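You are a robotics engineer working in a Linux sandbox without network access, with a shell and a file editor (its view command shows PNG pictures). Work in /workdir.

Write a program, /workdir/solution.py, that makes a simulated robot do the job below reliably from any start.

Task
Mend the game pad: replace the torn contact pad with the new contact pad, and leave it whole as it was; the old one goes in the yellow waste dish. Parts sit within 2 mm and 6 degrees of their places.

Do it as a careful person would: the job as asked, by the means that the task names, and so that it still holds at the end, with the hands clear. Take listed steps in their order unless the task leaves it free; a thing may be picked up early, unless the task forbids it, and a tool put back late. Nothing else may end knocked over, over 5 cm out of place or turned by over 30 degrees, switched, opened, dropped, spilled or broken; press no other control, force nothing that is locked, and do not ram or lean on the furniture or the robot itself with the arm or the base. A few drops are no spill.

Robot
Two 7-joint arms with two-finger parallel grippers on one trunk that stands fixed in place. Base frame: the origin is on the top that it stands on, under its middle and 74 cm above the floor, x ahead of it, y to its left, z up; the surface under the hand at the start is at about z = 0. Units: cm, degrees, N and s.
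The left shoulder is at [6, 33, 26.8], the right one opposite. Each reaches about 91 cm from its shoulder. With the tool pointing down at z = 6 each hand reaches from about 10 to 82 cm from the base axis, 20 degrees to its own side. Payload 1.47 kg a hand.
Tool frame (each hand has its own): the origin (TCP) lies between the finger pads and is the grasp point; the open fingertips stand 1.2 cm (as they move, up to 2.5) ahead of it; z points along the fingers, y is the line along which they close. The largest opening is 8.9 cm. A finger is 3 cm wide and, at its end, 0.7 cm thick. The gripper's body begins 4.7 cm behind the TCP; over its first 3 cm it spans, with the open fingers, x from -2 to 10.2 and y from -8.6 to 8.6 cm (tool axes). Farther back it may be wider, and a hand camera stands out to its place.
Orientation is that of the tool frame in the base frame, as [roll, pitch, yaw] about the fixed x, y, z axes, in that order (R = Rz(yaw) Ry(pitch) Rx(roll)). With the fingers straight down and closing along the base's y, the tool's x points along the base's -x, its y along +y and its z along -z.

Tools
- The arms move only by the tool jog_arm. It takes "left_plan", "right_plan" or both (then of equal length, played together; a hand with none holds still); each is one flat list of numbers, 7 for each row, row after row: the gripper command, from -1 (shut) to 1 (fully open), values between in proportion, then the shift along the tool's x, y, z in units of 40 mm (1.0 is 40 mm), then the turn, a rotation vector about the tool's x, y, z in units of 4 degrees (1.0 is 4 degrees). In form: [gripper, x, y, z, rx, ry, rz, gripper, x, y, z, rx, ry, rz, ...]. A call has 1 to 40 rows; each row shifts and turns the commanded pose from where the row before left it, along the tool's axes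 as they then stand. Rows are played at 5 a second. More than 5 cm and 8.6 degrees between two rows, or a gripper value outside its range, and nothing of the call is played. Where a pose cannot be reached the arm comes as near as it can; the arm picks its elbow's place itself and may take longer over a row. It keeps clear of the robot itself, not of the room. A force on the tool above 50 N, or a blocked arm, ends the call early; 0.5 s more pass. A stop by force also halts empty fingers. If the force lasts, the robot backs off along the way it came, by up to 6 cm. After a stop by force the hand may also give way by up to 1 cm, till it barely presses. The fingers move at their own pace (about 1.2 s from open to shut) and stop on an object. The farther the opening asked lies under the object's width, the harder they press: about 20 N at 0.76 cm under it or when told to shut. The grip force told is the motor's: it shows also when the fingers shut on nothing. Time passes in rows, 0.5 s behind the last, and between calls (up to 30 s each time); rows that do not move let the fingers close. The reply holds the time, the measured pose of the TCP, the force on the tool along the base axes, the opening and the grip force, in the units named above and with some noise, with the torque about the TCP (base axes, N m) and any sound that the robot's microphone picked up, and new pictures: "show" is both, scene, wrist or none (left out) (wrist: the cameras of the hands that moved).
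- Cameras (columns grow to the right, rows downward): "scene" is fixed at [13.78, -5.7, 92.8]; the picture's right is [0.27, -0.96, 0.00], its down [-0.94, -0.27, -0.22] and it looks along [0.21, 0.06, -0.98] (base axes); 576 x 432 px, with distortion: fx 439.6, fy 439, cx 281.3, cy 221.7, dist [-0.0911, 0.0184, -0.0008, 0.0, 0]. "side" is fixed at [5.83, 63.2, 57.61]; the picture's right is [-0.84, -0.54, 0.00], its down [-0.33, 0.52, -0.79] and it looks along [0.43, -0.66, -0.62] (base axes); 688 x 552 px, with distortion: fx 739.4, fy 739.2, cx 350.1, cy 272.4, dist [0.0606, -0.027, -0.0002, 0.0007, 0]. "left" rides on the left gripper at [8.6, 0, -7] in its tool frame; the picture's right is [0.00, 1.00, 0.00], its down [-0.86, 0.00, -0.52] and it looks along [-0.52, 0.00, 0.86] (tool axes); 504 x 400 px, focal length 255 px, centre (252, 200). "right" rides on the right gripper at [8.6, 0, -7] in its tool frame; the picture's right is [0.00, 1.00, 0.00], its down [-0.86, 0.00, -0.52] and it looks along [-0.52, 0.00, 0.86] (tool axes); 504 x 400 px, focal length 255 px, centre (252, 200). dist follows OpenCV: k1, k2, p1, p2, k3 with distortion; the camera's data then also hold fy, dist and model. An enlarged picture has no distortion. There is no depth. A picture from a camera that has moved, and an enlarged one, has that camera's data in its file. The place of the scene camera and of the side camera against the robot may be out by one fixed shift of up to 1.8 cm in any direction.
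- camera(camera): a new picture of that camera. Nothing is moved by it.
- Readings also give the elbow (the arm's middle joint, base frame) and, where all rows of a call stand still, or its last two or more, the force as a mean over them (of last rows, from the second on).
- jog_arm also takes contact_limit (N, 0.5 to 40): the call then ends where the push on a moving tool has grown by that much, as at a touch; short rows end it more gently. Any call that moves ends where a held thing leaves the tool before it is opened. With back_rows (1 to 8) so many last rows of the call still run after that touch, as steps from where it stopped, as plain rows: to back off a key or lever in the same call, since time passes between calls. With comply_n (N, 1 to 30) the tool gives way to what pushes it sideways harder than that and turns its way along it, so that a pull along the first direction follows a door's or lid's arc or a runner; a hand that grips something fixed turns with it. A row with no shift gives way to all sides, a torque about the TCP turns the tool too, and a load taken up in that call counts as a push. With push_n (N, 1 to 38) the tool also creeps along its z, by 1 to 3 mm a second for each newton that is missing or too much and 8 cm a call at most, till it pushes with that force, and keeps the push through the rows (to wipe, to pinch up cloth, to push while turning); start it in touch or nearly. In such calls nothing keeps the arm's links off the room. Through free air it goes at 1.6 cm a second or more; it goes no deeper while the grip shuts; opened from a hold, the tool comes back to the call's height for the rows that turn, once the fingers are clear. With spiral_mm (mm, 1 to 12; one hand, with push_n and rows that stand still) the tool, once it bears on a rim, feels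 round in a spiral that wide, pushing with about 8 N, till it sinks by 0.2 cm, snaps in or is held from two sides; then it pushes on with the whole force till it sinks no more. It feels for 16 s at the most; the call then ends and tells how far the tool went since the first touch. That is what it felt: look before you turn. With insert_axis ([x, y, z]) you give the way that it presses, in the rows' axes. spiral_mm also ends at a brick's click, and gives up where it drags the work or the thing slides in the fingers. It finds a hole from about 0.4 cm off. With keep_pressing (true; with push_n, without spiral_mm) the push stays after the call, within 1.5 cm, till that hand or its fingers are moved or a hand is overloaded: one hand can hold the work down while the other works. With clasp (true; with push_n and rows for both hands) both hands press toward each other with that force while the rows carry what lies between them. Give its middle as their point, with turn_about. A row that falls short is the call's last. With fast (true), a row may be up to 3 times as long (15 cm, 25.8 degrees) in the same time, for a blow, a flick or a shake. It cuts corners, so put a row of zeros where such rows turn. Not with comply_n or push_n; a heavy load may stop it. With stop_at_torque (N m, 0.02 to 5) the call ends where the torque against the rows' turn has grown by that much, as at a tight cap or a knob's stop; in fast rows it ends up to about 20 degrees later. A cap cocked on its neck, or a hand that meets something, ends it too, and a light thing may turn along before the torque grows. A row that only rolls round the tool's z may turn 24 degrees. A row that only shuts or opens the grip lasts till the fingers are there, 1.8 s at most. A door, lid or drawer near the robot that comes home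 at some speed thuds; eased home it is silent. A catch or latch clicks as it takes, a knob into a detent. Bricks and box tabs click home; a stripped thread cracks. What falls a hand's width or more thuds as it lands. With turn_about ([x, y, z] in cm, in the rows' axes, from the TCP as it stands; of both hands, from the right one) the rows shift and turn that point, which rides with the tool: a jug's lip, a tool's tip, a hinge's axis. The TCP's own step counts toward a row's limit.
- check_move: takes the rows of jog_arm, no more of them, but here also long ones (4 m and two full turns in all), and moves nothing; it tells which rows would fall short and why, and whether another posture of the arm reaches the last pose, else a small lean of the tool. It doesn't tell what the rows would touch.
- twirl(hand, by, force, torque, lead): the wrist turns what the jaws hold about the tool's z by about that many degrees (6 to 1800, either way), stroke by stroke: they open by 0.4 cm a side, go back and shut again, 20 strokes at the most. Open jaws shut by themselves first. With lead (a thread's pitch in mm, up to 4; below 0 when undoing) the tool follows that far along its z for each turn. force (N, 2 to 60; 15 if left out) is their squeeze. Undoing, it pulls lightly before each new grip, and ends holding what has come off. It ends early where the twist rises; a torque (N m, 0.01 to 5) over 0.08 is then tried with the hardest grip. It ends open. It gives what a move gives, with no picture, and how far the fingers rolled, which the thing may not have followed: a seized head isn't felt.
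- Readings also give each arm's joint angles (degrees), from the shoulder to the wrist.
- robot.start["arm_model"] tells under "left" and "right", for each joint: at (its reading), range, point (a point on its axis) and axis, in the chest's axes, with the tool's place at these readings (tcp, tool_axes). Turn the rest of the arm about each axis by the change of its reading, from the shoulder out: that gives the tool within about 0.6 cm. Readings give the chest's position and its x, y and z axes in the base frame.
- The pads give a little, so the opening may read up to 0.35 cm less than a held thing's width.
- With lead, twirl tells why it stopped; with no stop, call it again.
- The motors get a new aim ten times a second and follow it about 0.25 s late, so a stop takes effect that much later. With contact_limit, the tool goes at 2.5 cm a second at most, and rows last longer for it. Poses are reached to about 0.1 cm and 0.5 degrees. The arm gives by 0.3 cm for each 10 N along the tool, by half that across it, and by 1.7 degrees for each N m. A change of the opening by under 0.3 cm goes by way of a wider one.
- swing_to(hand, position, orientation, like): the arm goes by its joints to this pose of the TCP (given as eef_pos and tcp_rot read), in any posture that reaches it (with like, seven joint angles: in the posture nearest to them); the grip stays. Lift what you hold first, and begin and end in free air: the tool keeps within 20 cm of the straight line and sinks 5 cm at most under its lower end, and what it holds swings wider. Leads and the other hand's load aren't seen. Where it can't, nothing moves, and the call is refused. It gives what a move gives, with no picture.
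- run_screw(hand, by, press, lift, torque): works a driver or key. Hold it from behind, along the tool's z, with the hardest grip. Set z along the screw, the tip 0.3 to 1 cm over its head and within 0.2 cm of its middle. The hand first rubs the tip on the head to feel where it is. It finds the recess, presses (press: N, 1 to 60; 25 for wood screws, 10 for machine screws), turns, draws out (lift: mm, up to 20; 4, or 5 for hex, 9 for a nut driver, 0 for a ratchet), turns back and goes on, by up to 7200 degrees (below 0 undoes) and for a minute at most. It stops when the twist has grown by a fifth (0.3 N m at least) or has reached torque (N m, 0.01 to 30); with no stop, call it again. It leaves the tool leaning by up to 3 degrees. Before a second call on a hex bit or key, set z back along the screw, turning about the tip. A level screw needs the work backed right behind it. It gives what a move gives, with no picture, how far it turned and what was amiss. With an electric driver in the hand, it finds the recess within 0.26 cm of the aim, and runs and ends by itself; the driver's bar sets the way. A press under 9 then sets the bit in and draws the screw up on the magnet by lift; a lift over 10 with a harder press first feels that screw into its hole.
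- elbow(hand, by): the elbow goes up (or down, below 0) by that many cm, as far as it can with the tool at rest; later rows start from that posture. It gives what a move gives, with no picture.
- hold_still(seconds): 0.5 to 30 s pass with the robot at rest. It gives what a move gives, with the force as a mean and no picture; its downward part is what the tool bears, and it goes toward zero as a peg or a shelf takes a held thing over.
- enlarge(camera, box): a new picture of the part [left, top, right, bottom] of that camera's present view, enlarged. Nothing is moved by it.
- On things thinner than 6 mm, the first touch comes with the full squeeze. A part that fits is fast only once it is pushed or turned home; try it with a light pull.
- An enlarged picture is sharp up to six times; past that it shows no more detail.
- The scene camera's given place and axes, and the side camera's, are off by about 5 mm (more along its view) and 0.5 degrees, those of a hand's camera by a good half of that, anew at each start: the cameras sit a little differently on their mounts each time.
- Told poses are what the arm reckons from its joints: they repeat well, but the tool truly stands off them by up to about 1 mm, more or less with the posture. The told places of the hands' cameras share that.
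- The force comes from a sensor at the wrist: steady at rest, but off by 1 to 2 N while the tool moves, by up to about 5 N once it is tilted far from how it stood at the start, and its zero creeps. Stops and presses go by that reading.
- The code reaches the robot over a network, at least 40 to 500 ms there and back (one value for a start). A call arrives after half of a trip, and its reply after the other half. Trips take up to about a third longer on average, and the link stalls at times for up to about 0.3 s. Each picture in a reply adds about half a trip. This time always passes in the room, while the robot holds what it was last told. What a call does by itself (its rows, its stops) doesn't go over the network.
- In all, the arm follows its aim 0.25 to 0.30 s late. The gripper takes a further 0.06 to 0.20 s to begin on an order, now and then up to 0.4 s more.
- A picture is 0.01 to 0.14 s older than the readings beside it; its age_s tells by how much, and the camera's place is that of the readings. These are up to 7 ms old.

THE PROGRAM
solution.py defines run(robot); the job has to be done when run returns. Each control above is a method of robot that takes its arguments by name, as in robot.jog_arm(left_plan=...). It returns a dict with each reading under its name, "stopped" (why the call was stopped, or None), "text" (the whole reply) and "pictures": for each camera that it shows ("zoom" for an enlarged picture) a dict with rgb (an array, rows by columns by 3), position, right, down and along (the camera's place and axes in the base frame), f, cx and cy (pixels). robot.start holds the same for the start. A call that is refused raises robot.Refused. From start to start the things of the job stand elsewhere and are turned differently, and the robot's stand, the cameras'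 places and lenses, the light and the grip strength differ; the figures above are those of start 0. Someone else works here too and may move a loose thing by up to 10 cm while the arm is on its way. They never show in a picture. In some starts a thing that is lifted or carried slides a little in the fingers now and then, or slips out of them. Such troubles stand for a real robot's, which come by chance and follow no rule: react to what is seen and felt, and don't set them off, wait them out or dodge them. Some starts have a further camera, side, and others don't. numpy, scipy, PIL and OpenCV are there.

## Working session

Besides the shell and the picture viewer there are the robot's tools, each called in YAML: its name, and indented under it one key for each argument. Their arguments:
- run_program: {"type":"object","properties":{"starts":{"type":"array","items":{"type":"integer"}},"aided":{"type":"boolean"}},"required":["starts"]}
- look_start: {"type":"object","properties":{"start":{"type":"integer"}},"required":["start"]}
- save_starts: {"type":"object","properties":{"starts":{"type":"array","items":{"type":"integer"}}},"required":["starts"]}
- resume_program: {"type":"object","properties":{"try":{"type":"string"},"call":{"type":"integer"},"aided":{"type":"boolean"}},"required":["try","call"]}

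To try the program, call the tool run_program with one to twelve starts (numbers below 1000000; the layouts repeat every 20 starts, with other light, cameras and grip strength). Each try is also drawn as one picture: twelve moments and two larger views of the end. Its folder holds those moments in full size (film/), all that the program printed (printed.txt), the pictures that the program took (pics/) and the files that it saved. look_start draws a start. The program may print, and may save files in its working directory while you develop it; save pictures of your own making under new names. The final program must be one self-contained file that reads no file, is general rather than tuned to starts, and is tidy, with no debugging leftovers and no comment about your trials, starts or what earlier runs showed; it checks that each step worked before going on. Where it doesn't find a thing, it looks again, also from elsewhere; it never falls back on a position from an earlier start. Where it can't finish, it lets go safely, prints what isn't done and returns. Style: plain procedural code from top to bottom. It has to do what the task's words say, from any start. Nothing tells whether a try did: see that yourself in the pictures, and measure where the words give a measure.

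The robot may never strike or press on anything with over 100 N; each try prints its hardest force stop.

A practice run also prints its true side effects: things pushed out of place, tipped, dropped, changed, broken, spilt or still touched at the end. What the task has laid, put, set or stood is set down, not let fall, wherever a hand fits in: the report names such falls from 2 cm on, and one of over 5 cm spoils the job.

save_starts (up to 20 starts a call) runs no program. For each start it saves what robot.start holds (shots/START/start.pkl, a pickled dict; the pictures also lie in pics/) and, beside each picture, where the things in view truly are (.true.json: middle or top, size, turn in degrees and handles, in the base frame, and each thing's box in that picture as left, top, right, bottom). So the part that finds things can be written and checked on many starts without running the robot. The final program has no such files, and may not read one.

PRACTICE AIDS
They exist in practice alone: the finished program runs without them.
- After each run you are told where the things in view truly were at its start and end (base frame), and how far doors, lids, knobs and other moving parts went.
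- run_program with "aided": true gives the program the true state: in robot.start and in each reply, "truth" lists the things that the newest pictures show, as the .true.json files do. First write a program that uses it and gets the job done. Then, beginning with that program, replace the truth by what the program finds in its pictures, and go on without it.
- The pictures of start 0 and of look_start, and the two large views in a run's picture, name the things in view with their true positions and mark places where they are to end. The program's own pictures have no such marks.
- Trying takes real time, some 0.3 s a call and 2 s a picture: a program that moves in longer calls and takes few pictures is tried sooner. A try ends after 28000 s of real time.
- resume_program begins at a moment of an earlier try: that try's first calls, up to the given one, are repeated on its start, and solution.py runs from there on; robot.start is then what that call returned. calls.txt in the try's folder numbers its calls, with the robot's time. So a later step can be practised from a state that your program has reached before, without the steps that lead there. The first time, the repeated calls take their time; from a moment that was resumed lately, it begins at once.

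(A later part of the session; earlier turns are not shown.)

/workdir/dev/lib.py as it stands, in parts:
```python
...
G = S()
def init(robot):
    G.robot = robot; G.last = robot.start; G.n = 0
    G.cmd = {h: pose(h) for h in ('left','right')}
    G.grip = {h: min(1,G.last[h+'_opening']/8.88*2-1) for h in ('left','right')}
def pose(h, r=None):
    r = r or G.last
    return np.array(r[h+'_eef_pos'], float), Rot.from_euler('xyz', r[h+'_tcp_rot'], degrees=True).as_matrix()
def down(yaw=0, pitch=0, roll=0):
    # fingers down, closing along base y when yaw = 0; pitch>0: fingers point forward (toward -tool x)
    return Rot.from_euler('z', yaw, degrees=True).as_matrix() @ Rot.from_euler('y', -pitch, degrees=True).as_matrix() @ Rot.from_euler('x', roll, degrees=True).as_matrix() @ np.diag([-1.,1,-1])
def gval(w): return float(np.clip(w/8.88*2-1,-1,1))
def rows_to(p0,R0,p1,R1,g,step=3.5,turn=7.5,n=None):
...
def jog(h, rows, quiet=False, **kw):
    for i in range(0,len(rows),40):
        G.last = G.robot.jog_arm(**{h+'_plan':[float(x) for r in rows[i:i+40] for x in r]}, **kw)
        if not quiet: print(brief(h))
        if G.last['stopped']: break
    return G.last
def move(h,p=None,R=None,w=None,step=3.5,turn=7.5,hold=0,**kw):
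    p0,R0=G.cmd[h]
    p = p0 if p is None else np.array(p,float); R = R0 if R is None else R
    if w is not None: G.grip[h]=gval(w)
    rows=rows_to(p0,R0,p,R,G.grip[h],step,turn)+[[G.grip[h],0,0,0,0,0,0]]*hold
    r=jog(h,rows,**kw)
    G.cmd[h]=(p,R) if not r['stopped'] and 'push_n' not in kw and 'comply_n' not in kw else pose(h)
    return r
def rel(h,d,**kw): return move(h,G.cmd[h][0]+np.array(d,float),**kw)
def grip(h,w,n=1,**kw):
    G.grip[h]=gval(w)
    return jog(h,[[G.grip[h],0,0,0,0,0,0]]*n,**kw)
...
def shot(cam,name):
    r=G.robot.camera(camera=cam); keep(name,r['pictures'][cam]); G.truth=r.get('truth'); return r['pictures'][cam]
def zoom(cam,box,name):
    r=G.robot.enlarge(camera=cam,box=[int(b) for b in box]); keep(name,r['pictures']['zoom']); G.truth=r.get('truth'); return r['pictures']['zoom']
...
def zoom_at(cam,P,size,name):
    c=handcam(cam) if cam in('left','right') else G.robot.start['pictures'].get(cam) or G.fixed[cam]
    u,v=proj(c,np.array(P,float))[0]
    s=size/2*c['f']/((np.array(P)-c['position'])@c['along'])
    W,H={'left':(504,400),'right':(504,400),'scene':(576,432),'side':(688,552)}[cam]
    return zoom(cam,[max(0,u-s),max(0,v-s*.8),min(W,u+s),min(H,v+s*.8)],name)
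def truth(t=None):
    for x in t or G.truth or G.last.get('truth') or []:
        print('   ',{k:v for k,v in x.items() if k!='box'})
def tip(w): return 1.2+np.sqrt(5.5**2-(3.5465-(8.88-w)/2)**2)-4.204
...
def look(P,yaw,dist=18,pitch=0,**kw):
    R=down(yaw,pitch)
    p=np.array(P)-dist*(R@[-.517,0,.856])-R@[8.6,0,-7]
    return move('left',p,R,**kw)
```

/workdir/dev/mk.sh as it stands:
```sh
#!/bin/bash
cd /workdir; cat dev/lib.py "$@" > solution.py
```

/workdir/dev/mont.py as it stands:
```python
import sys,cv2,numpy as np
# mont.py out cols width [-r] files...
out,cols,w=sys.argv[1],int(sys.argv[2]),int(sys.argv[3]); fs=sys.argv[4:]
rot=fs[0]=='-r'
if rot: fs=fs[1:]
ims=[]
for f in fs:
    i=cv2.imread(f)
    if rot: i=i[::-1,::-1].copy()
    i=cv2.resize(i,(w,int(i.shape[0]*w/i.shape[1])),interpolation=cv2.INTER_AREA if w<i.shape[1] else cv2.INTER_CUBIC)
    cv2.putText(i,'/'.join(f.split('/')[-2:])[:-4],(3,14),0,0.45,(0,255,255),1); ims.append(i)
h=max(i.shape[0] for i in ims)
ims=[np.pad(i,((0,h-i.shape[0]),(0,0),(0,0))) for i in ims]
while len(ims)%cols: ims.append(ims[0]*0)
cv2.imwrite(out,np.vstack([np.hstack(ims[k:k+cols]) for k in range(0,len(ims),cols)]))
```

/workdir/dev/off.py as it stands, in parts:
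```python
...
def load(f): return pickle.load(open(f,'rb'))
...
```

View /workdir/pics/m.png

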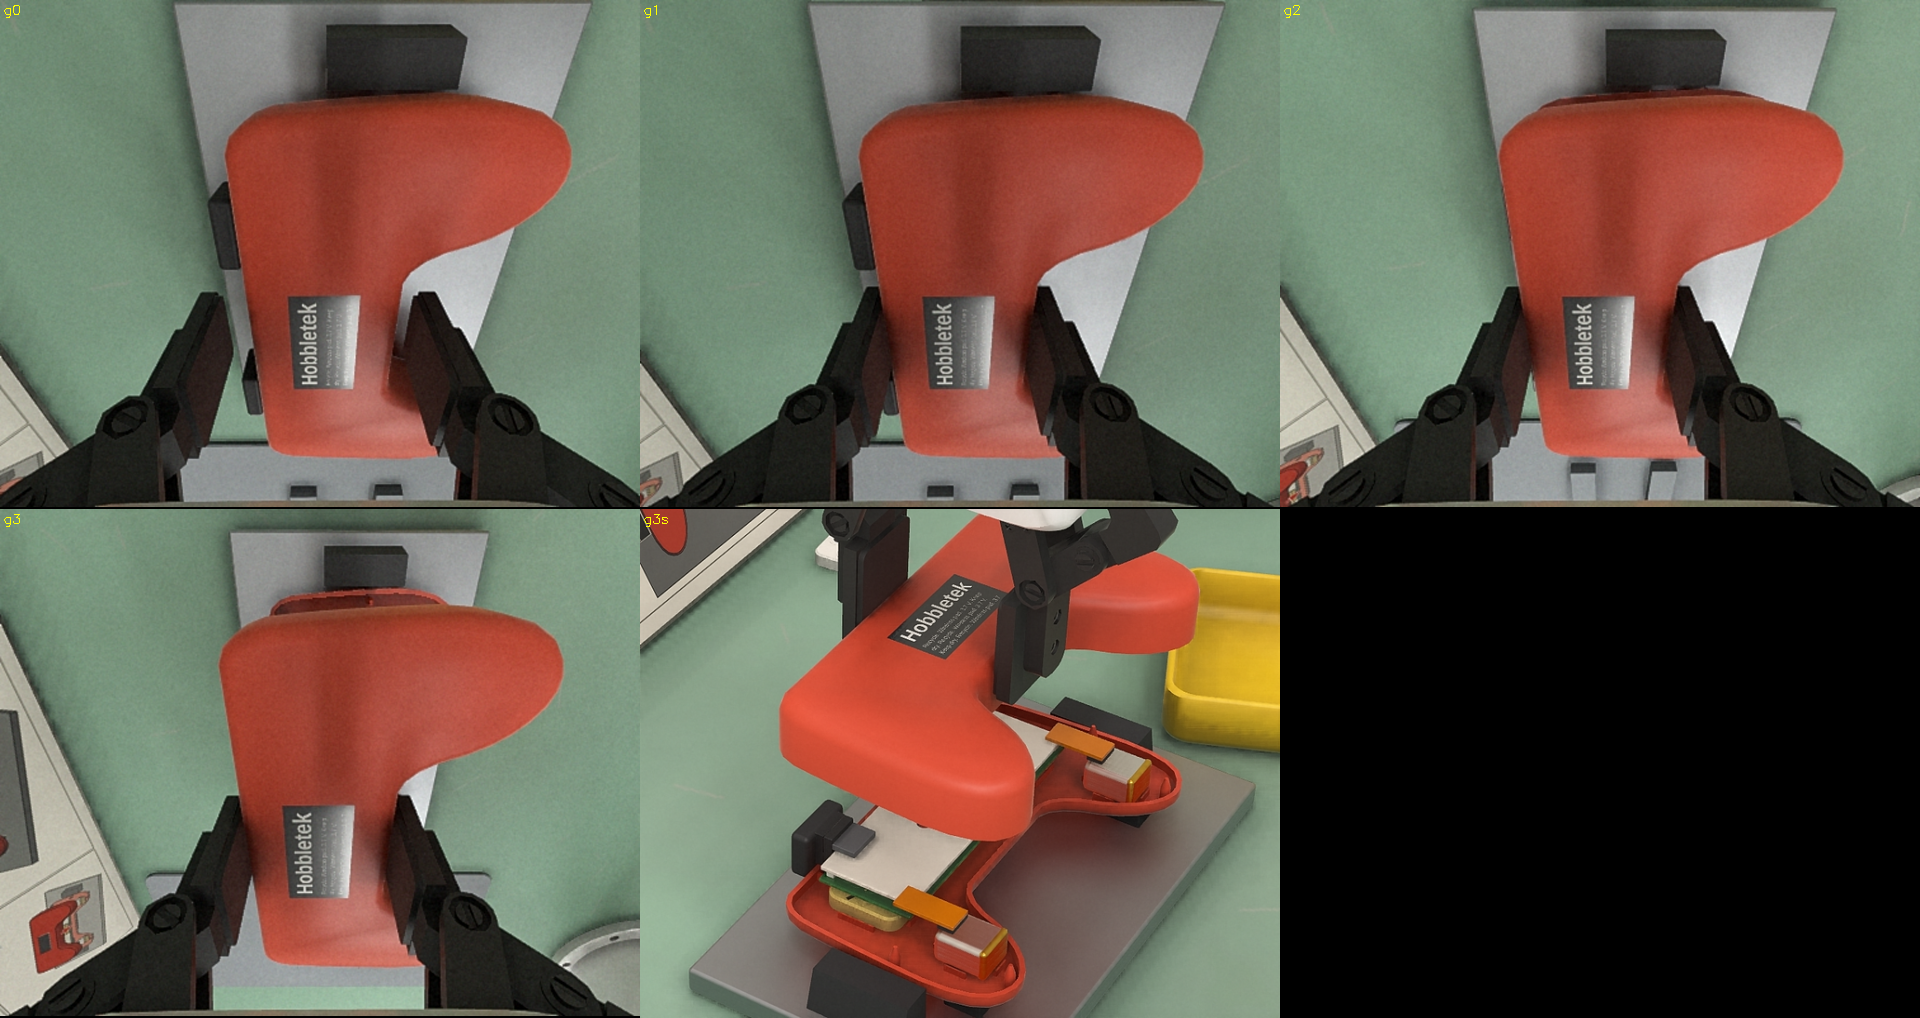

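```bash
cd /workdir; cat > dev/e4.py <<'E'
def run(robot):
    init(robot)
    G.cmd['left']=(np.array([37.1,6,12]),down(90)); G.grip['left']=gval(4)
    move('left',[47.5,31,12])
    move('left',[47.5,31,4.2])
    r=rel('left',[0,0,-2],contact_limit=3,step=.2)
    grip('left',6.5,n=3)
    rel('left',[0,0,10])
    grip('left',8.88,n=1)
    C=np.array([35.2,6,3.0])
    look(C,0,22,-31); zoom_at('left',C,18,'top_z'); truth()
    look(C+[1.8,0,0],0,17,-31); zoom_at('left',C+[1.8,0,.5],6,'top_c')
    look(C+[2,4.5,0],0,17,-31); zoom_at('left',C+[3,4.3,.5],6,'top_l')
    look(C+[-2,5.3,0],0,17,-31); zoom_at('left',C+[-1.8,5.3,.5],6,'top_m')
    look(C+[0,0,0],0,20,25); zoom_at('left',C+[1.8,0,.5],7,'near_c'); zoom_at('left',C+[-1,5.3,.5],7,'near_l')
    look(C+[0,0,0],90,20,20); zoom_at('left',C+[1.8,0,.5],7,'y90_c'); zoom_at('left',C+[-1,-5.3,.5],7,'y90_m'); zoom_at('left',C+[3.5,-4,.5],7,'y90_k')
    G.fixed={'side':robot.camera(camera='side')['pictures']['side']}
    rel('left',[0,-5,10])
    zoom_at('side',C+[2,4,0],12,'side_l');zoom_at('side',C+[0,0,0],20,'side_a'); truth()
E
dev/mk.sh dev/e4.py
```

```text
(no output)
```

resume_program:
  try: "runs/004_start0"
  call: 37
  aided: true

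```text
start 0: the program ran to its end; ended at 92 s after 25 calls; force stops 0; side effects: none; picture: runs/005_start0/film.png
truly, at the start (base frame, cm): new contact pad middle [50.4, -9.7, 0.3], turned -86.0 degrees; game pad front shell middle [35.2, 6.0, 2.9], turned -90.0 degrees; shoulder key middle [39.1, 9.8, 3.1], turned -90.0 degrees; shoulder key middle [39.1, 2.2, 3.1], turned -90.0 degrees; game pad rear shell middle [35.2, 6.0, 3.7], turned -90.0 degrees; yellow waste dish top [30.5, -11.3, 0.4], turned 22.0 degrees; waste dish middle [30.5, -11.3, 1.2], turned 22.0 degrees; game pad leaflet middle [63.6, 6.0, 13.3], turned -90.0 degrees; parts mat middle [37.2, 29.5, 0.6], turned -90.0 degrees
truly, at the end (base frame, cm): new contact pad middle [50.4, -9.7, 0.3], turned -86.0 degrees; arrow key rubber middle [37.0, 1.6, 2.5], turned -90.0 degrees; game pad board middle [37.0, 6.0, 3.1], turned -90.0 degrees; game pad front shell middle [35.2, 6.0, 2.9], turned -90.0 degrees; inner frame middle [37.0, 6.0, 3.4], turned -90.0 degrees; rumble motor middle [33.8, 11.3, 3.0], turned -90.0 degrees; rumble motor middle [33.8, 0.7, 3.0], turned -90.0 degrees; shoulder key middle [39.1, 9.8, 3.1], turned -90.0 degrees; shoulder key middle [39.1, 2.2, 3.1], turned -90.0 degrees; pouch cell middle [37.0, 6.0, 4.0], turned -90.0 degrees; game pad rear shell middle [45.7, 31.1, 1.5], turned -90.0 degrees; torn contact pad middle [37.0, 10.4, 2.5], turned -90.0 degrees; yellow waste dish top [30.5, -11.3, 0.4], turned 22.0 degrees; waste dish middle [30.5, -11.3, 1.2], turned 22.0 degrees; game pad leaflet middle [63.6, 6.0, 13.3], turned -90.0 degrees; parts mat middle [37.2, 29.5, 0.6], turned -90.0 degrees
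]
t=79.3 left p=[36.9, 11.3, 9.6] r=[180.0, -30.9, -179.8] F=[0.3, 0.3, -0.1] T=[-0.04, 0.04, 0.02] o=8.85 g=0.1 stop=None []
t=82.4 left p=[29.31, 6.07, 11.42] r=[-179.9, 25.1, -179.9] F=[0.0, -0.1, 0.4] T=[0.02, 0.04, 0.0] o=8.85 g=0.1 stop=None []
t=87.0 left p=[35.25, 0.95, 11.88] r=[-179.9, 20.1, -89.8] F=[-0.2, -0.1, 0.1] T=[0.01, -0.03, 0.0] o=8.85 g=0.0 stop=None []
t=90.7 left p=[35.24, -4.06, 21.91] r=[-179.8, 20.1, -89.9] F=[-0.1, 0.0, 0.3] T=[-0.01, -0.02, 0.01] o=8.85 g=0.0 stop=None []
    {'name': 'new contact pad', 'centre': [50.4, -9.7, 0.3], 'size': [2.8, 2.8, 0.6], 'yaw': -86.0, 'tilt': 0, 'foot_top_z': [0.0, 0.6]}
    {'name': 'game pad board', 'centre': [37.0, 6.0, 3.1], 'size': [11.0, 3.6, 0.4], 'yaw': -90.0, 'tilt': 0, 'foot_top_z': [2.9, 3.3]}
    {'name': 'game pad front shell', 'centre': [35.2, 6.0, 2.9], 'size': [15.0, 8.7, 2.4], 'yaw': -90.0, 'tilt': 0, 'foot_top_z': [1.8, 4.1]}
    {'name': 'inner frame', 'centre': [37.0, 6.0, 3.4], 'size': [10.8, 3.6, 0.7], 'yaw': -90.0, 'tilt': 0, 'foot_top_z': [3.1, 3.7]}
    {'name': 'rumble motor', 'centre': [33.8, 11.3, 3.0], 'size': [1.6, 3.7, 1.5], 'yaw': -90.0, 'tilt': 0, 'foot_top_z': [2.2, 3.7]}
    {'name': 'rumble motor', 'centre': [33.8, 0.7, 3.0], 'size': [1.6, 3.7, 1.5], 'yaw': -90.0, 'tilt': 0, 'foot_top_z': [2.2, 3.7]}
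    {'name': 'shoulder key', 'centre': [39.1, 9.8, 3.1], 'size': [2.4, 2.3, 1.8], 'yaw': -90.0, 'tilt': 0, 'foot_top_z': [2.2, 4.0]}
    {'name': 'shoulder key', 'centre': [39.1, 2.2, 3.1], 'size': [2.4, 2.3, 1.8], 'yaw': -90.0, 'tilt': 0, 'foot_top_z': [2.2, 4.0]}
    {'name': 'pouch cell', 'centre': [37.0, 6.0, 4.0], 'size': [2.6, 3.2, 0.8], 'yaw': -90.0, 'tilt': 0, 'foot_top_z': [3.6, 4.4]}
    {'name': 'game pad rear shell', 'centre': [45.7, 31.1, 1.5], 'size': [15.0, 8.7, 2.1], 'yaw': -90.0, 'tilt': 0, 'foot_top_z': [0.4, 2.5]}
    {'name': 'torn contact pad', 'centre': [37.0, 10.4, 2.5], 'size': [2.8, 2.8, 0.6], 'yaw': -90.0, 'tilt': 0, 'foot_top_z': [2.2, 2.8]}
    {'name': 'yellow waste dish', 'top': [30.5, -11.3, 0.4], 'size': [10.0, 8.0], 'yaw': 22.0}
    {'name': 'waste dish', 'centre': [30.5, -11.3, 1.2], 'size': [11.0, 9.0, 2.4], 'yaw': 22.0, 'tilt': 0, 'foot_top_z': [0.0, 2.4]}
    {'name': 'game pad leaflet', 'centre': [63.6, 6.0, 13.3], 'size': [42.0, 19.3, 26.5], 'yaw': -90.0, 'tilt': 0, 'foot_top_z': [0.0, 26.5]}
    {'name': 'parts mat', 'centre': [37.2, 29.5, 0.6], 'size': [19.0, 30.0, 1.2], 'yaw': -90.0, 'tilt': 0, 'foot_top_z': [0.0, 1.2]}
```

```bash
cd /workdir; grep '^t=' runs/005_start0/printed.txt|head -6; cd runs/005_start0; python3 ../../dev/mont.py ../../pics/m.png 3 660 top_z.png top_c.png top_l.png top_m.png near_c.png near_l.png;  python3 ../../dev/mont.py ../../pics/m2.png 3 660 y90_c.png y90_m.png y90_k.png side_l.png side_a.png
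```

```text
t=61.5 left p=[47.51, 31.15, 12.07] r=[-179.9, 0.0, -89.9] F=[-0.2, -0.4, -0.2] T=[0.06, -0.05, 0.0] o=5.01 g=19.8 stop=None []
t=63.0 left p=[47.56, 31.16, 4.24] r=[-179.9, 0.0, -89.9] F=[-0.2, -0.2, 0.0] T=[0.04, -0.03, 0.01] o=5.01 g=19.5 stop=None []
t=65.3 left p=[47.55, 31.09, 3.25] r=[-179.9, 0.0, -89.9] F=[0.2, -0.1, 0.1] T=[0.01, 0.02, 0.01] o=5.01 g=20.0 stop=stopped in row 7 (left hand): the force on the tool changed by as much as was asked; the commanded pose now lies on the row's line, as far along as the tool got []
t=67.2 left p=[47.55, 31.08, 3.25] r=[-179.9, 0.0, -89.9] F=[-0.1, -0.3, 0.1] T=[0.05, -0.03, 0.0] o=6.57 g=0.0 stop=None []
t=68.9 left p=[47.51, 31.15, 13.24] r=[-179.9, 0.0, -89.9] F=[-0.2, 0.0, 0.1] T=[0.01, -0.02, 0.01] o=6.57 g=0.1 stop=None []
t=70.4 left p=[47.52, 31.16, 13.26] r=[-179.9, 0.0, -89.9] F=[-0.2, -0.2, 0.0] T=[0.03, -0.03, 0.0] o=8.85 g=0.0 stop=None []
```

View /workdir/pics/m.png

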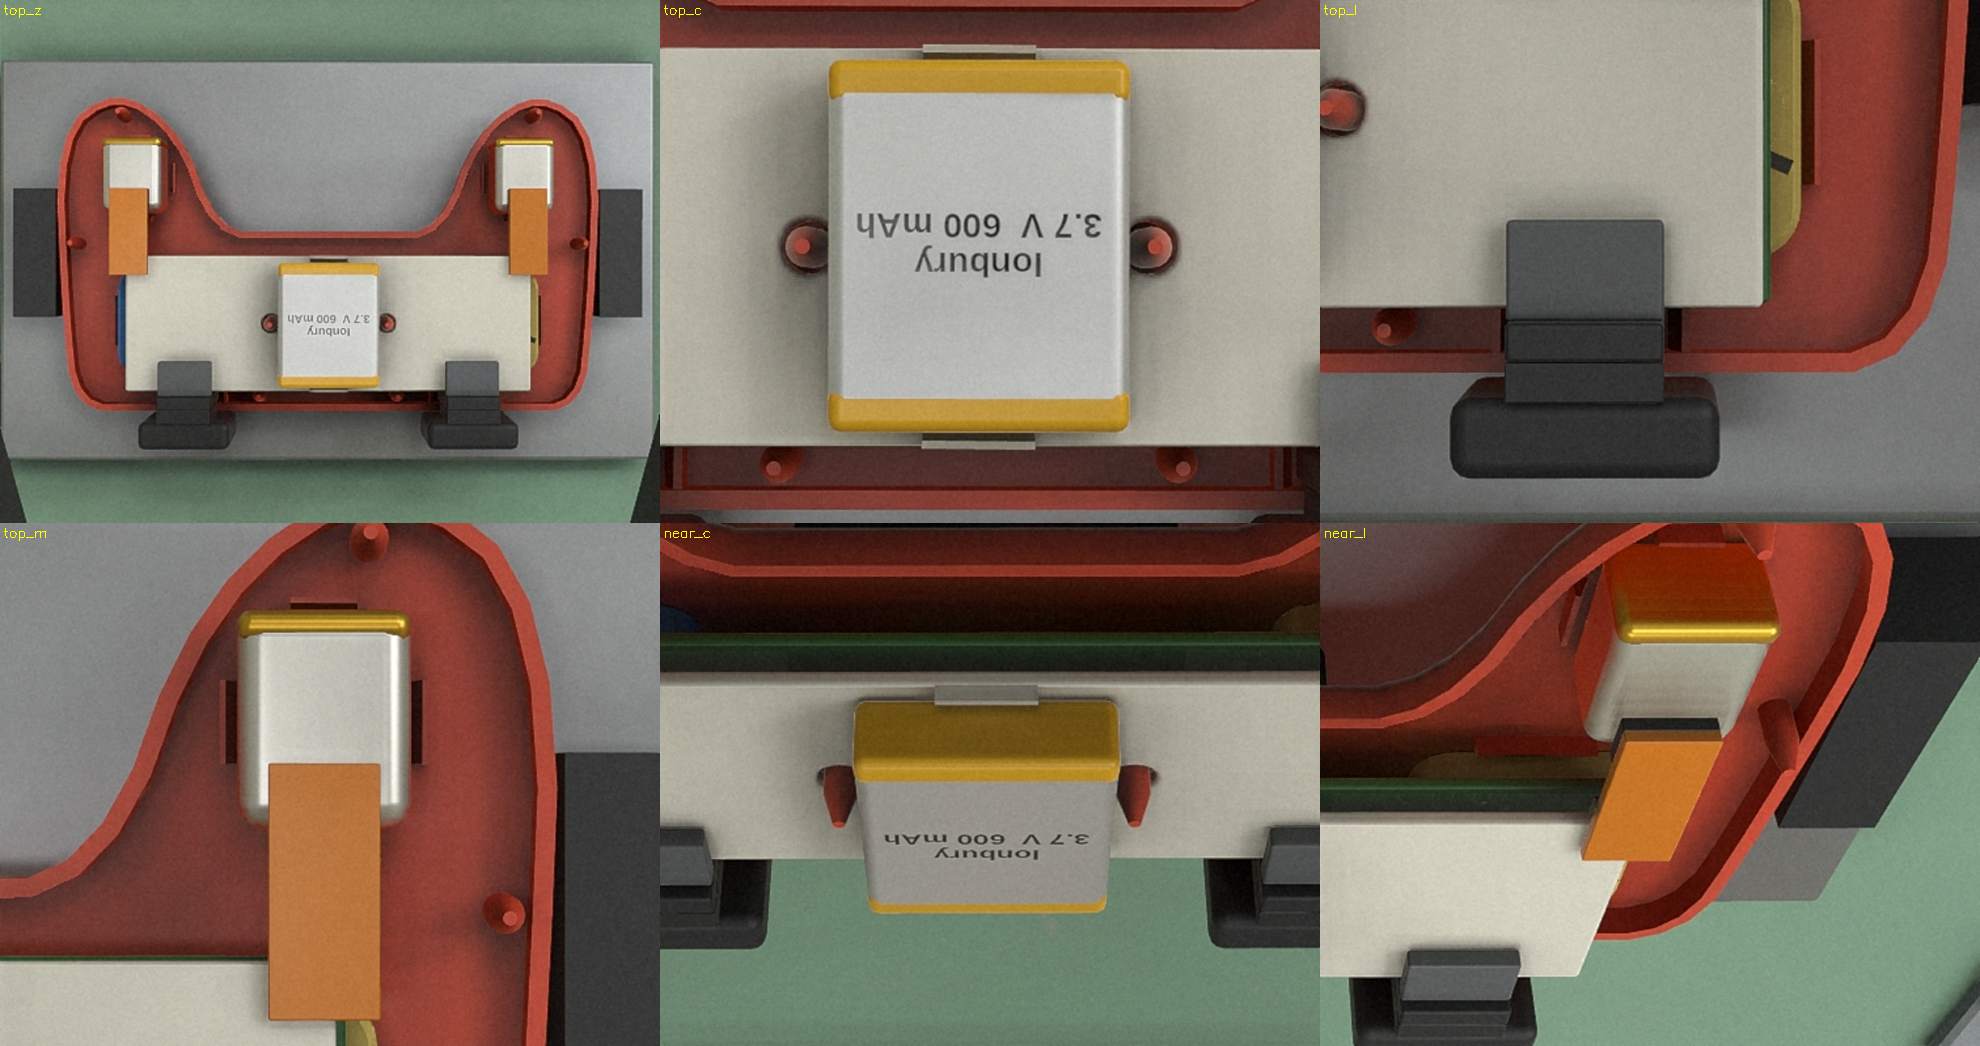

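View /workdir/pics/m2.png

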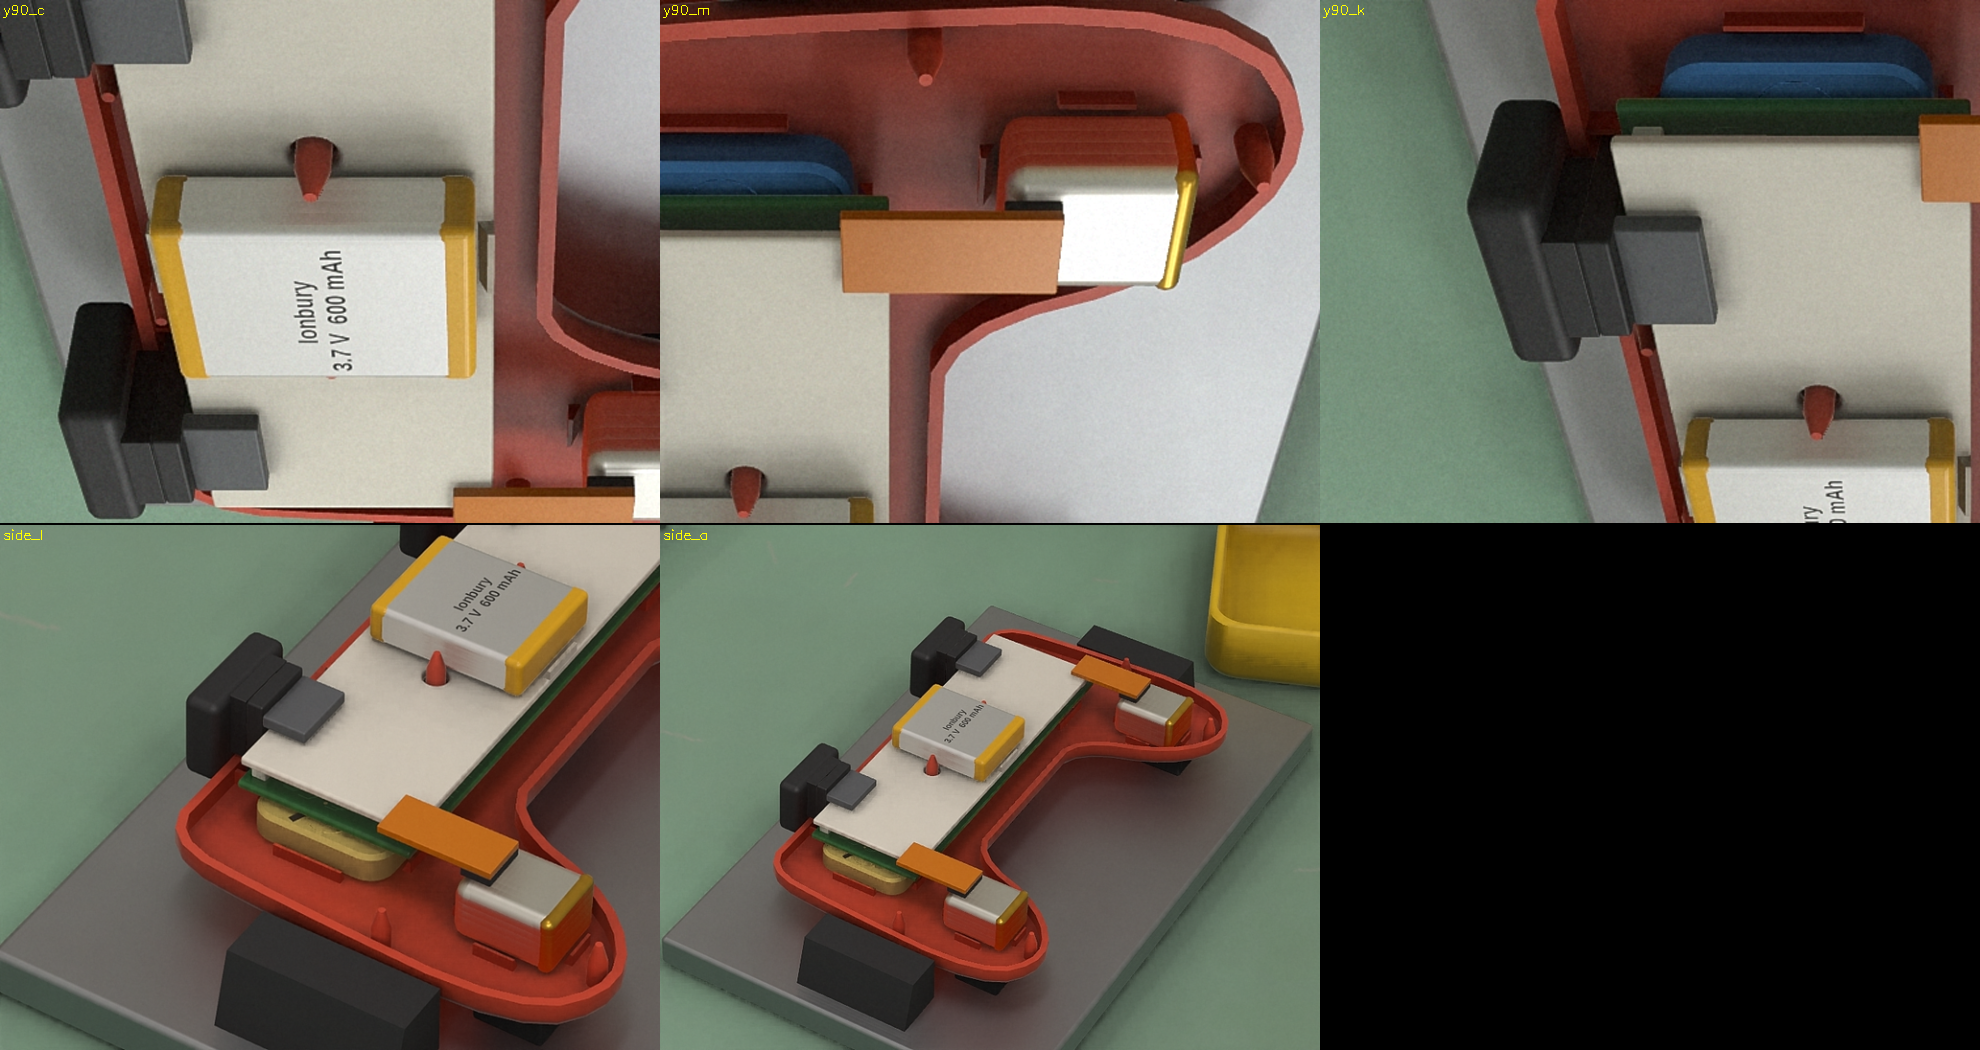

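```bash
cd /workdir; cat > dev/kin.py <<'E'
import sys; sys.path.insert(0,'/workdir/dev')
from off import *
from scipy.spatial.transform import Rotation as Rot
def fk(m,q):
    R=np.eye(3); t=np.array([0,0,26.8]); pts=[];axs=[]
    for p,a,a0,qq in zip(m['point'],m['axis'],m['at'],q):
        p=np.array(p);a=np.array(a)/np.linalg.norm(a)
        pts.append(R@p+t); axs.append(R@a)
        r=Rot.from_rotvec(a*np.radians(qq-a0)).as_matrix()
        t=R@(p-r@p)+t; R=R@r
    return R@m['tcp']+t, R@np.array(m['tool_axes']).T, np.array(pts),np.array(axs)
E
cat > /tmp/a.py <<'E'
import sys; sys.path.insert(0,'/workdir/dev')
from kin import *
np.set_printoptions(precision=1,suppress=True,linewidth=200)
d=load('/workdir/shots/0/start.pkl'); m=d['arm_model']['right']
for q in ([76.0,-25.6,-46.2,130.4,-20.2,69.2,-140.2],[58.5,-26.3,-36.2,127.8,-13.0,74.7,-151.8],m['at']):
    p,R,P,A=fk(m,q); print(p,P[3],A[3],[round((P[3]-k*A[3])[1],1) for k in(0,3,5,7,9)], P[4])
for q in ([0,-10,0,90,0,100,-180],[10,-15,0,95,0,100,-170],[10,-25,0,110,0,95,-170],[0,-30,0,115,0,95,-180],[0,-45,0,130,0,95,-180],[-10,-30,0,115,0,95,-170]):
    p,R,P,A=fk(m,q); print(q,p,R[:,2],P[3],A[3])
pady=[6,6,6,11,11,11,6,1,11,6,6,6,6,11,11,6,6,11,6,11]
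for tgt in ([0,-10,0,90,0,100,-180],[0,-25,0,110,0,95,-180],[5,-15,0,100,0,95,-175]):
  print(tgt)
  for s in range(20):
    d=load(f'/workdir/shots/{s}/start.pkl'); m=d['arm_model']['right']
    o=[]
    for t in np.linspace(0,1,9):
        q=np.array(m['at'])*(1-t)+t*np.array(tgt)
        p,R,P,A=fk(m,q); o.append((P[3]-7*A[3])[1]-(pady[s]-61))
    print(s,np.array(o))
E
python3 /tmp/a.py
```

```text
[ 41.5 -18.1  24.7] [  7.4 -43.   54.8] [-0.5  0.8  0.3] [np.float64(-43.0), np.float64(-45.4), np.float64(-47.0), np.float64(-48.6), np.float64(-50.2)] [ 35.6 -22.8  49.4]
[ 41.4 -22.4  28.3] [  3.8 -42.5  54.9] [-0.4  0.9  0.3] [np.float64(-42.5), np.float64(-45.1), np.float64(-46.8), np.float64(-48.6), np.float64(-50.3)] [ 35.3 -27.   53. ]
[ 43.3 -16.3  24.8] [  9.2 -41.2  55.2] [-0.5  0.8  0.3] [np.float64(-41.2), np.float64(-43.7), np.float64(-45.3), np.float64(-46.9), np.float64(-48.5)] [ 37.4 -21.2  49.4]
[0, -10, 0, 90, 0, 100, -180] [ 46.1 -33.   45.5] [-0. -0. -1.] [  6.1 -33.   56.6] [ 0.  1. -0.]
[10, -15, 0, 95, 0, 100, -170] [ 42.9 -26.5  45.4] [-0. -0. -1.] [  3.5 -33.4  56.5] [-0.2  1.  -0. ]
[10, -25, 0, 110, 0, 95, -170] [ 38.9 -27.2  41.6] [-0. -0. -1.] [ -1.5 -34.3  55.6] [-0.2  1.  -0. ]
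[0, -30, 0, 115, 0, 95, -180] [ 36.9 -33.   40.8] [-0. -0. -1.] [ -4.1 -33.   54.8] [ 0.  1. -0.]
[0, -45, 0, 130, 0, 95, -180] [ 30.  -33.   37.3] [-0. -0. -1.] [-11.  -33.   51.2] [0. 1. 0.]
[-10, -30, 0, 115, 0, 95, -170] [ 36.5 -38.4  40.8] [-0. -0. -1.] [ -3.9 -31.2  54.8] [ 0.2  1.  -0. ]
[0, -10, 0, 90, 0, 100, -180]
0 [ 8.1  8.6  9.3 10.2 11.3 12.4 13.4 14.3 15. ]
1 [14.1 14.2 14.3 14.4 14.6 14.7 14.8 14.9 15. ]
2 [ 7.4  7.9  8.8  9.9 11.1 12.2 13.4 14.3 15. ]
3 [13.6 12.8 12.2 11.6 11.1 10.7 10.3 10.1 10. ]
4 [13.1 12.4 11.8 11.3 10.9 10.6 10.3 10.1 10. ]
5 [10.9 10.6 10.3 10.1  9.9  9.9  9.9  9.9 10. ]
6 [ 6.6  7.9  9.2 10.6 11.9 13.  13.9 14.6 15. ]
7 [ 6.3  7.8  9.7 11.9 14.1 16.1 17.9 19.2 20. ]
8 [11.8 11.4 11.1 10.8 10.6 10.3 10.2 10.1 10. ]
9 [ 9.2 10.  10.8 11.7 12.6 13.4 14.1 14.6 15. ]
10 [17.5 17.  16.5 16.1 15.8 15.5 15.2 15.1 15. ]
11 [13.6 13.8 14.  14.2 14.3 14.5 14.7 14.9 15. ]
12 [15.1 15.  15.  14.9 14.9 14.9 14.9 15.  15. ]
13 [14.3 13.4 12.6 11.9 11.3 10.8 10.4 10.1 10. ]
14 [11.4 11.1 10.8 10.6 10.4 10.2 10.1 10.  10. ]
15 [ 9.7 10.  10.4 11.1 11.9 12.7 13.6 14.3 15. ]
16 [ 7.8  8.3  9.1 10.1 11.2 12.3 13.4 14.3 15. ]
17 [ 7.3  7.8  8.2  8.6  9.   9.3  9.6  9.8 10. ]
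18 [ 9.   9.9 10.8 11.8 12.7 13.5 14.2 14.7 15. ]
19 [13.5 12.8 12.1 11.5 11.  10.6 10.3 10.1 10. ]
[0, -25, 0, 110, 0, 95, -180]
0 [ 8.1  7.7  7.7  8.1  8.9 10.  11.4 13.1 15. ]
1 [14.1 13.6 13.2 13.  13.1 13.3 13.7 14.2 15. ]
2 [ 7.4  7.1  7.2  7.7  8.6  9.8 11.3 13.1 15. ]
3 [13.6 12.5 11.5 10.7 10.2  9.8  9.7  9.7 10. ]
4 [13.1 11.9 10.9 10.2  9.6  9.4  9.3  9.5 10. ]
5 [10.9 10.   9.3  8.8  8.6  8.6  8.8  9.3 10. ]
6 [ 6.6  7.2  8.   8.9 10.  11.2 12.4 13.7 15. ]
7 [ 6.3  7.1  8.4 10.  11.9 13.9 16.  18.1 20. ]
8 [11.8 10.9 10.2  9.7  9.4  9.2  9.3  9.5 10. ]
9 [ 9.2  9.2  9.5 10.  10.6 11.5 12.5 13.7 15. ]
10 [17.5 16.6 15.9 15.3 14.9 14.7 14.6 14.7 15. ]
11 [13.6 13.1 12.8 12.7 12.8 13.  13.5 14.2 15. ]
12 [15.1 14.4 13.9 13.6 13.5 13.6 13.8 14.3 15. ]
13 [14.3 13.  11.9 11.  10.3  9.9  9.7  9.7 10. ]
14 [11.4 10.6  9.9  9.4  9.1  9.1  9.2  9.5 10. ]
15 [ 9.7  9.1  8.8  8.9  9.4 10.3 11.5 13.1 15. ]
16 [ 7.8  7.5  7.5  8.   8.8  9.9 11.4 13.1 15. ]
17 [ 7.3  7.1  7.1  7.2  7.4  7.9  8.4  9.1 10. ]
18 [ 9.   9.2  9.6 10.1 10.8 11.7 12.7 13.8 15. ]
19 [13.5 12.4 11.4 10.7 10.1  9.8  9.7  9.7 10. ]
[5, -15, 0, 100, 0, 95, -175]
0 [ 8.1  8.3  8.8  9.6 10.5 11.5 12.6 13.7 14.8]
1 [14.1 14.  14.  14.  14.1 14.2 14.4 14.6 14.8]
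2 [ 7.4  7.7  8.3  9.2 10.2 11.4 12.6 13.7 14.8]
3 [13.6 12.8 12.1 11.4 10.9 10.5 10.1  9.9  9.8]
4 [13.1 12.3 11.6 11.  10.6 10.2 10.   9.8  9.8]
5 [10.9 10.4 10.   9.7  9.6  9.5  9.5  9.6  9.8]
6 [ 6.6  7.6  8.8 10.  11.1 12.2 13.2 14.1 14.8]
7 [ 6.3  7.6  9.3 11.2 13.2 15.2 17.  18.6 19.8]
8 [11.8 11.3 10.8 10.5 10.2 10.   9.9  9.8  9.8]
9 [ 9.2  9.7 10.4 11.1 11.9 12.7 13.5 14.2 14.8]
10 [17.5 16.9 16.4 15.9 15.6 15.3 15.  14.9 14.8]
11 [13.6 13.6 13.6 13.7 13.8 14.  14.2 14.5 14.8]
12 [15.1 14.9 14.7 14.5 14.5 14.5 14.5 14.6 14.8]
13 [14.3 13.4 12.5 11.7 11.1 10.6 10.2  9.9  9.8]
14 [11.4 11.  10.6 10.3 10.   9.9  9.8  9.7  9.8]
15 [ 9.7  9.7 10.  10.4 11.1 11.9 12.8 13.8 14.8]
16 [ 7.8  8.1  8.7  9.4 10.4 11.5 12.6 13.7 14.8]
17 [7.3 7.6 7.8 8.1 8.4 8.8 9.1 9.5 9.8]
18 [ 9.   9.7 10.4 11.2 12.  12.8 13.5 14.2 14.8]
19 [13.5 12.7 12.  11.4 10.9 10.4 10.1  9.9  9.8]
```

```bash
cd /workdir; cat > /tmp/a.py <<'E'
import sys; sys.path.insert(0,'/workdir/dev')
from kin import *
np.set_printoptions(precision=2,suppress=True,linewidth=200)
d=load('/workdir/shots/0/start.pkl')
for h,q in (('right',[-3,-8,0,85,0,103,-163]),('left',[30,-20,0,125,0,75,-150]),('left',[30,-20,0,125,0,75,-60])):
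    p,R,P,A=fk(d['arm_model'][h],q); print(q,p,Rot.from_matrix(R).as_euler('xyz',degrees=True))
E
python3 /tmp/a.py
cat >> dev/lib.py <<'E'
def goto(p=None,R=None,w=None,fine=True,step=3.5,turn=7.5,**kw):
    h='left'
    p=G.cmd[h][0] if p is None else np.array(p,float); R=G.cmd[h][1] if R is None else R
    if w is not None: G.grip[h]=gval(w)
    for i in range(3):
        p0,R0=pose(h)
        e=np.linalg.norm(p-p0); a=np.degrees(np.linalg.norm(Rot.from_matrix(R0.T@R).as_rotvec()))
        if i and (not fine or (e<.035 and a<.2)): break
        r=jog(h,rows_to(p0,R0,p,R,G.grip[h],step,turn),**kw)
        if r['stopped']:
            G.cmd[h]=pose(h); return r
    G.cmd[h]=(p,R)
    return r
def tr(name):
    for x in G.truth or []:
        if name in x['name']: print('   ',x['name'],x['centre'],x['yaw'],x['tilt'],x['foot_top_z'])
E
cat > dev/e5.py <<'E'
O=np.array([37.0,6.0])
PARTS=dict(
 cell=((0,0),3.9,90,3.2,4.0,3.6,(44,20),'cell'),
 keyL=((3.5,3.8),3.15,0,2.4,3.1,2.2,(45,15.5),'key'),
 keyR=((3.5,-3.8),3.15,0,2.4,3.1,2.2,(45,8),'key'),
 motL=((-4.1,5.3),2.8,0,1.6,2.4,2.2,(30,21.5),'motor'),
 motR=((-4.1,-5.3),2.8,0,1.6,2.4,2.2,(24,12),'motor'),
 frame=((0,0),3.25,90,3.6,4.3,3.1,(22,1),'frame'),
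 board=((0,0),2.75,90,3.6,4.3,2.9,(37.8,29.5),'board'),
)
def take(n):
    d,tz,yaw,w,wo,zb,park,tn=PARTS[n]
    print('==',n)
    p=O+d; z=tz+tip(w)
    goto([*pose('left')[0][:2],10],fine=False)
    goto([*p,9],down(yaw),w=wo)
    goto([*p,z],step=1,contact_limit=4)
    shot('left',n+'_0')
    grip('left',w-.45,n=1)
    zoom('left',[126,150,378,350],n+'_1')
    rel('left',[0,0,.3],hold=1);rel('left',[0,0,.3],hold=1)
    rel('left',[0,0,2.5],step=.7)
    zoom('left',[126,150,378,350],n+'_2'); tr(tn)
    goto([*park,z+3],fine=False)
    goto([*park,z-zb+1.6],fine=False)
    rel('left',[0,0,-2],contact_limit=2,step=.15)
    zoom('left',[126,150,378,350],n+'_3'); tr(tn)
    grip('left',w+1,n=1)
    rel('left',[0,0,5],step=1.5)
    zoom('left',[126,80,378,280],n+'_4'); tr(tn)
def run(robot):
    init(robot)
    goto([35,6,14],down(90),fine=False)
    for n in PARTS: 
        if n=='frame':
            goto([*pose('left')[0][:2],12],fine=False); look([37,6,3.5],0,18,-31,w=8.8); zoom_at('left',[36,6,3.5],15,'noframe')
        if n=='board':
            goto([*pose('left')[0][:2],12],fine=False); look([37,6,3.5],0,18,-31,w=8.8); zoom_at('left',[36,6,3.5],15,'noboard')
        take(n)
    goto([*pose('left')[0][:2],12],fine=False); look([37,6,3.5],0,18,-31,w=8.8); zoom_at('left',[36,6,3.5],15,'bare'); zoom_at('left',[37,10.4,2.5],6,'torn'); truth()
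E
dev/mk.sh dev/e5.py; tail -2 runs/005_start0/calls.txt
```

```text
[-3, -8, 0, 85, 0, 103, -163] [ 46.29 -35.11  47.13] [-179.99   -0.01  160.  ]
[30, -20, 0, 125, 0, 75, -150] [38.57 14.2  30.07] [-180.   -0. -180.]
[30, -20, 0, 125, 0, 75, -60] [38.57 14.2  30.07] [180.  -0. -90.]
61 91.0 s enlarge
62 91.6 s enlarge
```

resume_program:
  try: "runs/005_start0"
  call: 62
  aided: true

```text
start 0: the program ran to its end; ended at 310 s after 158 calls; force stops 0; side effects: none; picture: runs/006_start0/film.png
truly, at the start (base frame, cm): new contact pad middle [50.4, -9.7, 0.3], turned -86.0 degrees; game pad front shell middle [35.2, 6.0, 2.9], turned -90.0 degrees; shoulder key middle [39.1, 9.8, 3.1], turned -90.0 degrees; shoulder key middle [39.1, 2.2, 3.1], turned -90.0 degrees; game pad rear shell middle [35.2, 6.0, 3.7], turned -90.0 degrees; yellow waste dish top [30.5, -11.3, 0.4], turned 22.0 degrees; waste dish middle [30.5, -11.3, 1.2], turned 22.0 degrees; game pad leaflet middle [63.6, 6.0, 13.3], turned -90.0 degrees; parts mat middle [37.2, 29.5, 0.6], turned -90.0 degrees
truly, at the end (base frame, cm): new contact pad middle [50.4, -9.7, 0.3], turned -86.0 degrees; arrow key rubber middle [37.0, 1.6, 2.5], turned -90.0 degrees; game pad board middle [37.9, 29.4, 1.4], turned -90.0 degrees; game pad front shell middle [35.2, 6.0, 2.9], turned -90.0 degrees; inner frame middle [22.0, 1.0, 0.3], turned -90.0 degrees; rumble motor middle [30.9, 21.5, 1.2], turned -90.0 degrees; rumble motor middle [25.0, 12.0, 0.8], turned -90.0 degrees; shoulder key middle [43.7, 15.4, 0.9], turned -90.0 degrees; shoulder key middle [43.6, 7.9, 0.9], turned -90.0 degrees; pouch cell middle [44.0, 19.8, 0.8], turned -91.0 degrees; game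 pad rear shell middle [45.7, 31.1, 1.5], turned -90.0 degrees; torn contact pad middle [37.0, 10.4, 2.5], turned -90.0 degrees; yellow waste dish top [30.5, -11.3, 0.4], turned 22.0 degrees; game pad leaflet middle [63.6, 6.0, 13.3], turned -90.0 degrees; waste dish middle [30.5, -11.3, 1.2], turned 22.0 degrees; parts mat middle [37.2, 29.5, 0.6], turned -90.0 degrees
, 0.5] T=[0.04, -0.04, 0.0] o=4.56 g=0.1 stop=None []
    game pad board [37.9, 29.4, 1.4] -90.0 0 [1.2, 1.6]
t=304.9 left p=[37.85, 29.53, 12.04] r=[-180.0, 0.1, -89.8] F=[0.3, -0.5, 0.3] T=[0.07, 0.03, 0.01] o=4.56 g=0.0 stop=None []
t=308.4 left p=[40.67, 6.09, 11.11] r=[-179.7, -31.2, 179.5] F=[0.2, 0.2, 0.2] T=[-0.04, 0.01, 0.03] o=8.76 g=0.0 stop=None []
    {'name': 'new contact pad', 'centre': [50.4, -9.7, 0.3], 'size': [2.8, 2.8, 0.6], 'yaw': -86.0, 'tilt': 0, 'foot_top_z': [0.0, 0.6]}
    {'name': 'arrow key rubber', 'centre': [37.0, 1.6, 2.5], 'size': [2.8, 2.8, 0.6], 'yaw': -90.0, 'tilt': 0, 'foot_top_z': [2.2, 2.8]}
    {'name': 'game pad board', 'centre': [37.9, 29.4, 1.4], 'size': [11.0, 3.6, 0.4], 'yaw': -90.0, 'tilt': 0, 'foot_top_z': [1.2, 1.6]}
    {'name': 'game pad front shell', 'centre': [35.2, 6.0, 2.9], 'size': [15.0, 8.7, 2.4], 'yaw': -90.0, 'tilt': 0, 'foot_top_z': [1.8, 4.1]}
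    {'name': 'inner frame', 'centre': [22.0, 1.0, 0.3], 'size': [10.8, 3.6, 0.7], 'yaw': -90.0, 'tilt': 0, 'foot_top_z': [0.0, 0.7]}
    {'name': 'rumble motor', 'centre': [30.9, 21.5, 1.2], 'size': [1.6, 3.7, 1.5], 'yaw': -90.0, 'tilt': 0, 'foot_top_z': [0.4, 1.9]}
    {'name': 'rumble motor', 'centre': [25.0, 12.0, 0.8], 'size': [1.6, 3.7, 1.5], 'yaw': -90.0, 'tilt': 0, 'foot_top_z': [0.0, 1.5]}
    {'name': 'shoulder key', 'centre': [43.7, 15.4, 0.9], 'size': [2.4, 2.3, 1.8], 'yaw': -90.0, 'tilt': 0, 'foot_top_z': [0.0, 1.8]}
    {'name': 'shoulder key', 'centre': [43.6, 7.9, 0.9], 'size': [2.4, 2.3, 1.8], 'yaw': -90.0, 'tilt': 0, 'foot_top_z': [0.0, 1.8]}
    {'name': 'pouch cell', 'centre': [44.0, 19.8, 0.8], 'size': [2.6, 3.2, 0.8], 'yaw': -91.0, 'tilt': 17, 'foot_top_z': [0.0, 1.5]}
    {'name': 'game pad rear shell', 'centre': [45.7, 31.1, 1.5], 'size': [15.0, 8.7, 2.1], 'yaw': -90.0, 'tilt': 0, 'foot_top_z': [0.4, 2.5]}
    {'name': 'torn contact pad', 'centre': [37.0, 10.4, 2.5], 'size': [2.8, 2.8, 0.6], 'yaw': -90.0, 'tilt': 0, 'foot_top_z': [2.2, 2.8]}
    {'name': 'yellow waste dish', 'top': [30.5, -11.3, 0.4], 'size': [10.0, 8.0], 'yaw': 22.0}
    {'name': 'game pad leaflet', 'centre': [63.6, 6.0, 13.3], 'size': [42.0, 19.3, 26.5], 'yaw': -90.0, 'tilt': 0, 'foot_top_z': [0.0, 26.5]}
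    {'name': 'waste dish', 'centre': [30.5, -11.3, 1.2], 'size': [11.0, 9.0, 2.4], 'yaw': 22.0, 'tilt': 0, 'foot_top_z': [0.0, 2.4]}
    {'name': 'parts mat', 'centre': [37.2, 29.5, 0.6], 'size': [19.0, 30.0, 1.2], 'yaw': -90.0, 'tilt': 0, 'foot_top_z': [0.0, 1.2]}
```

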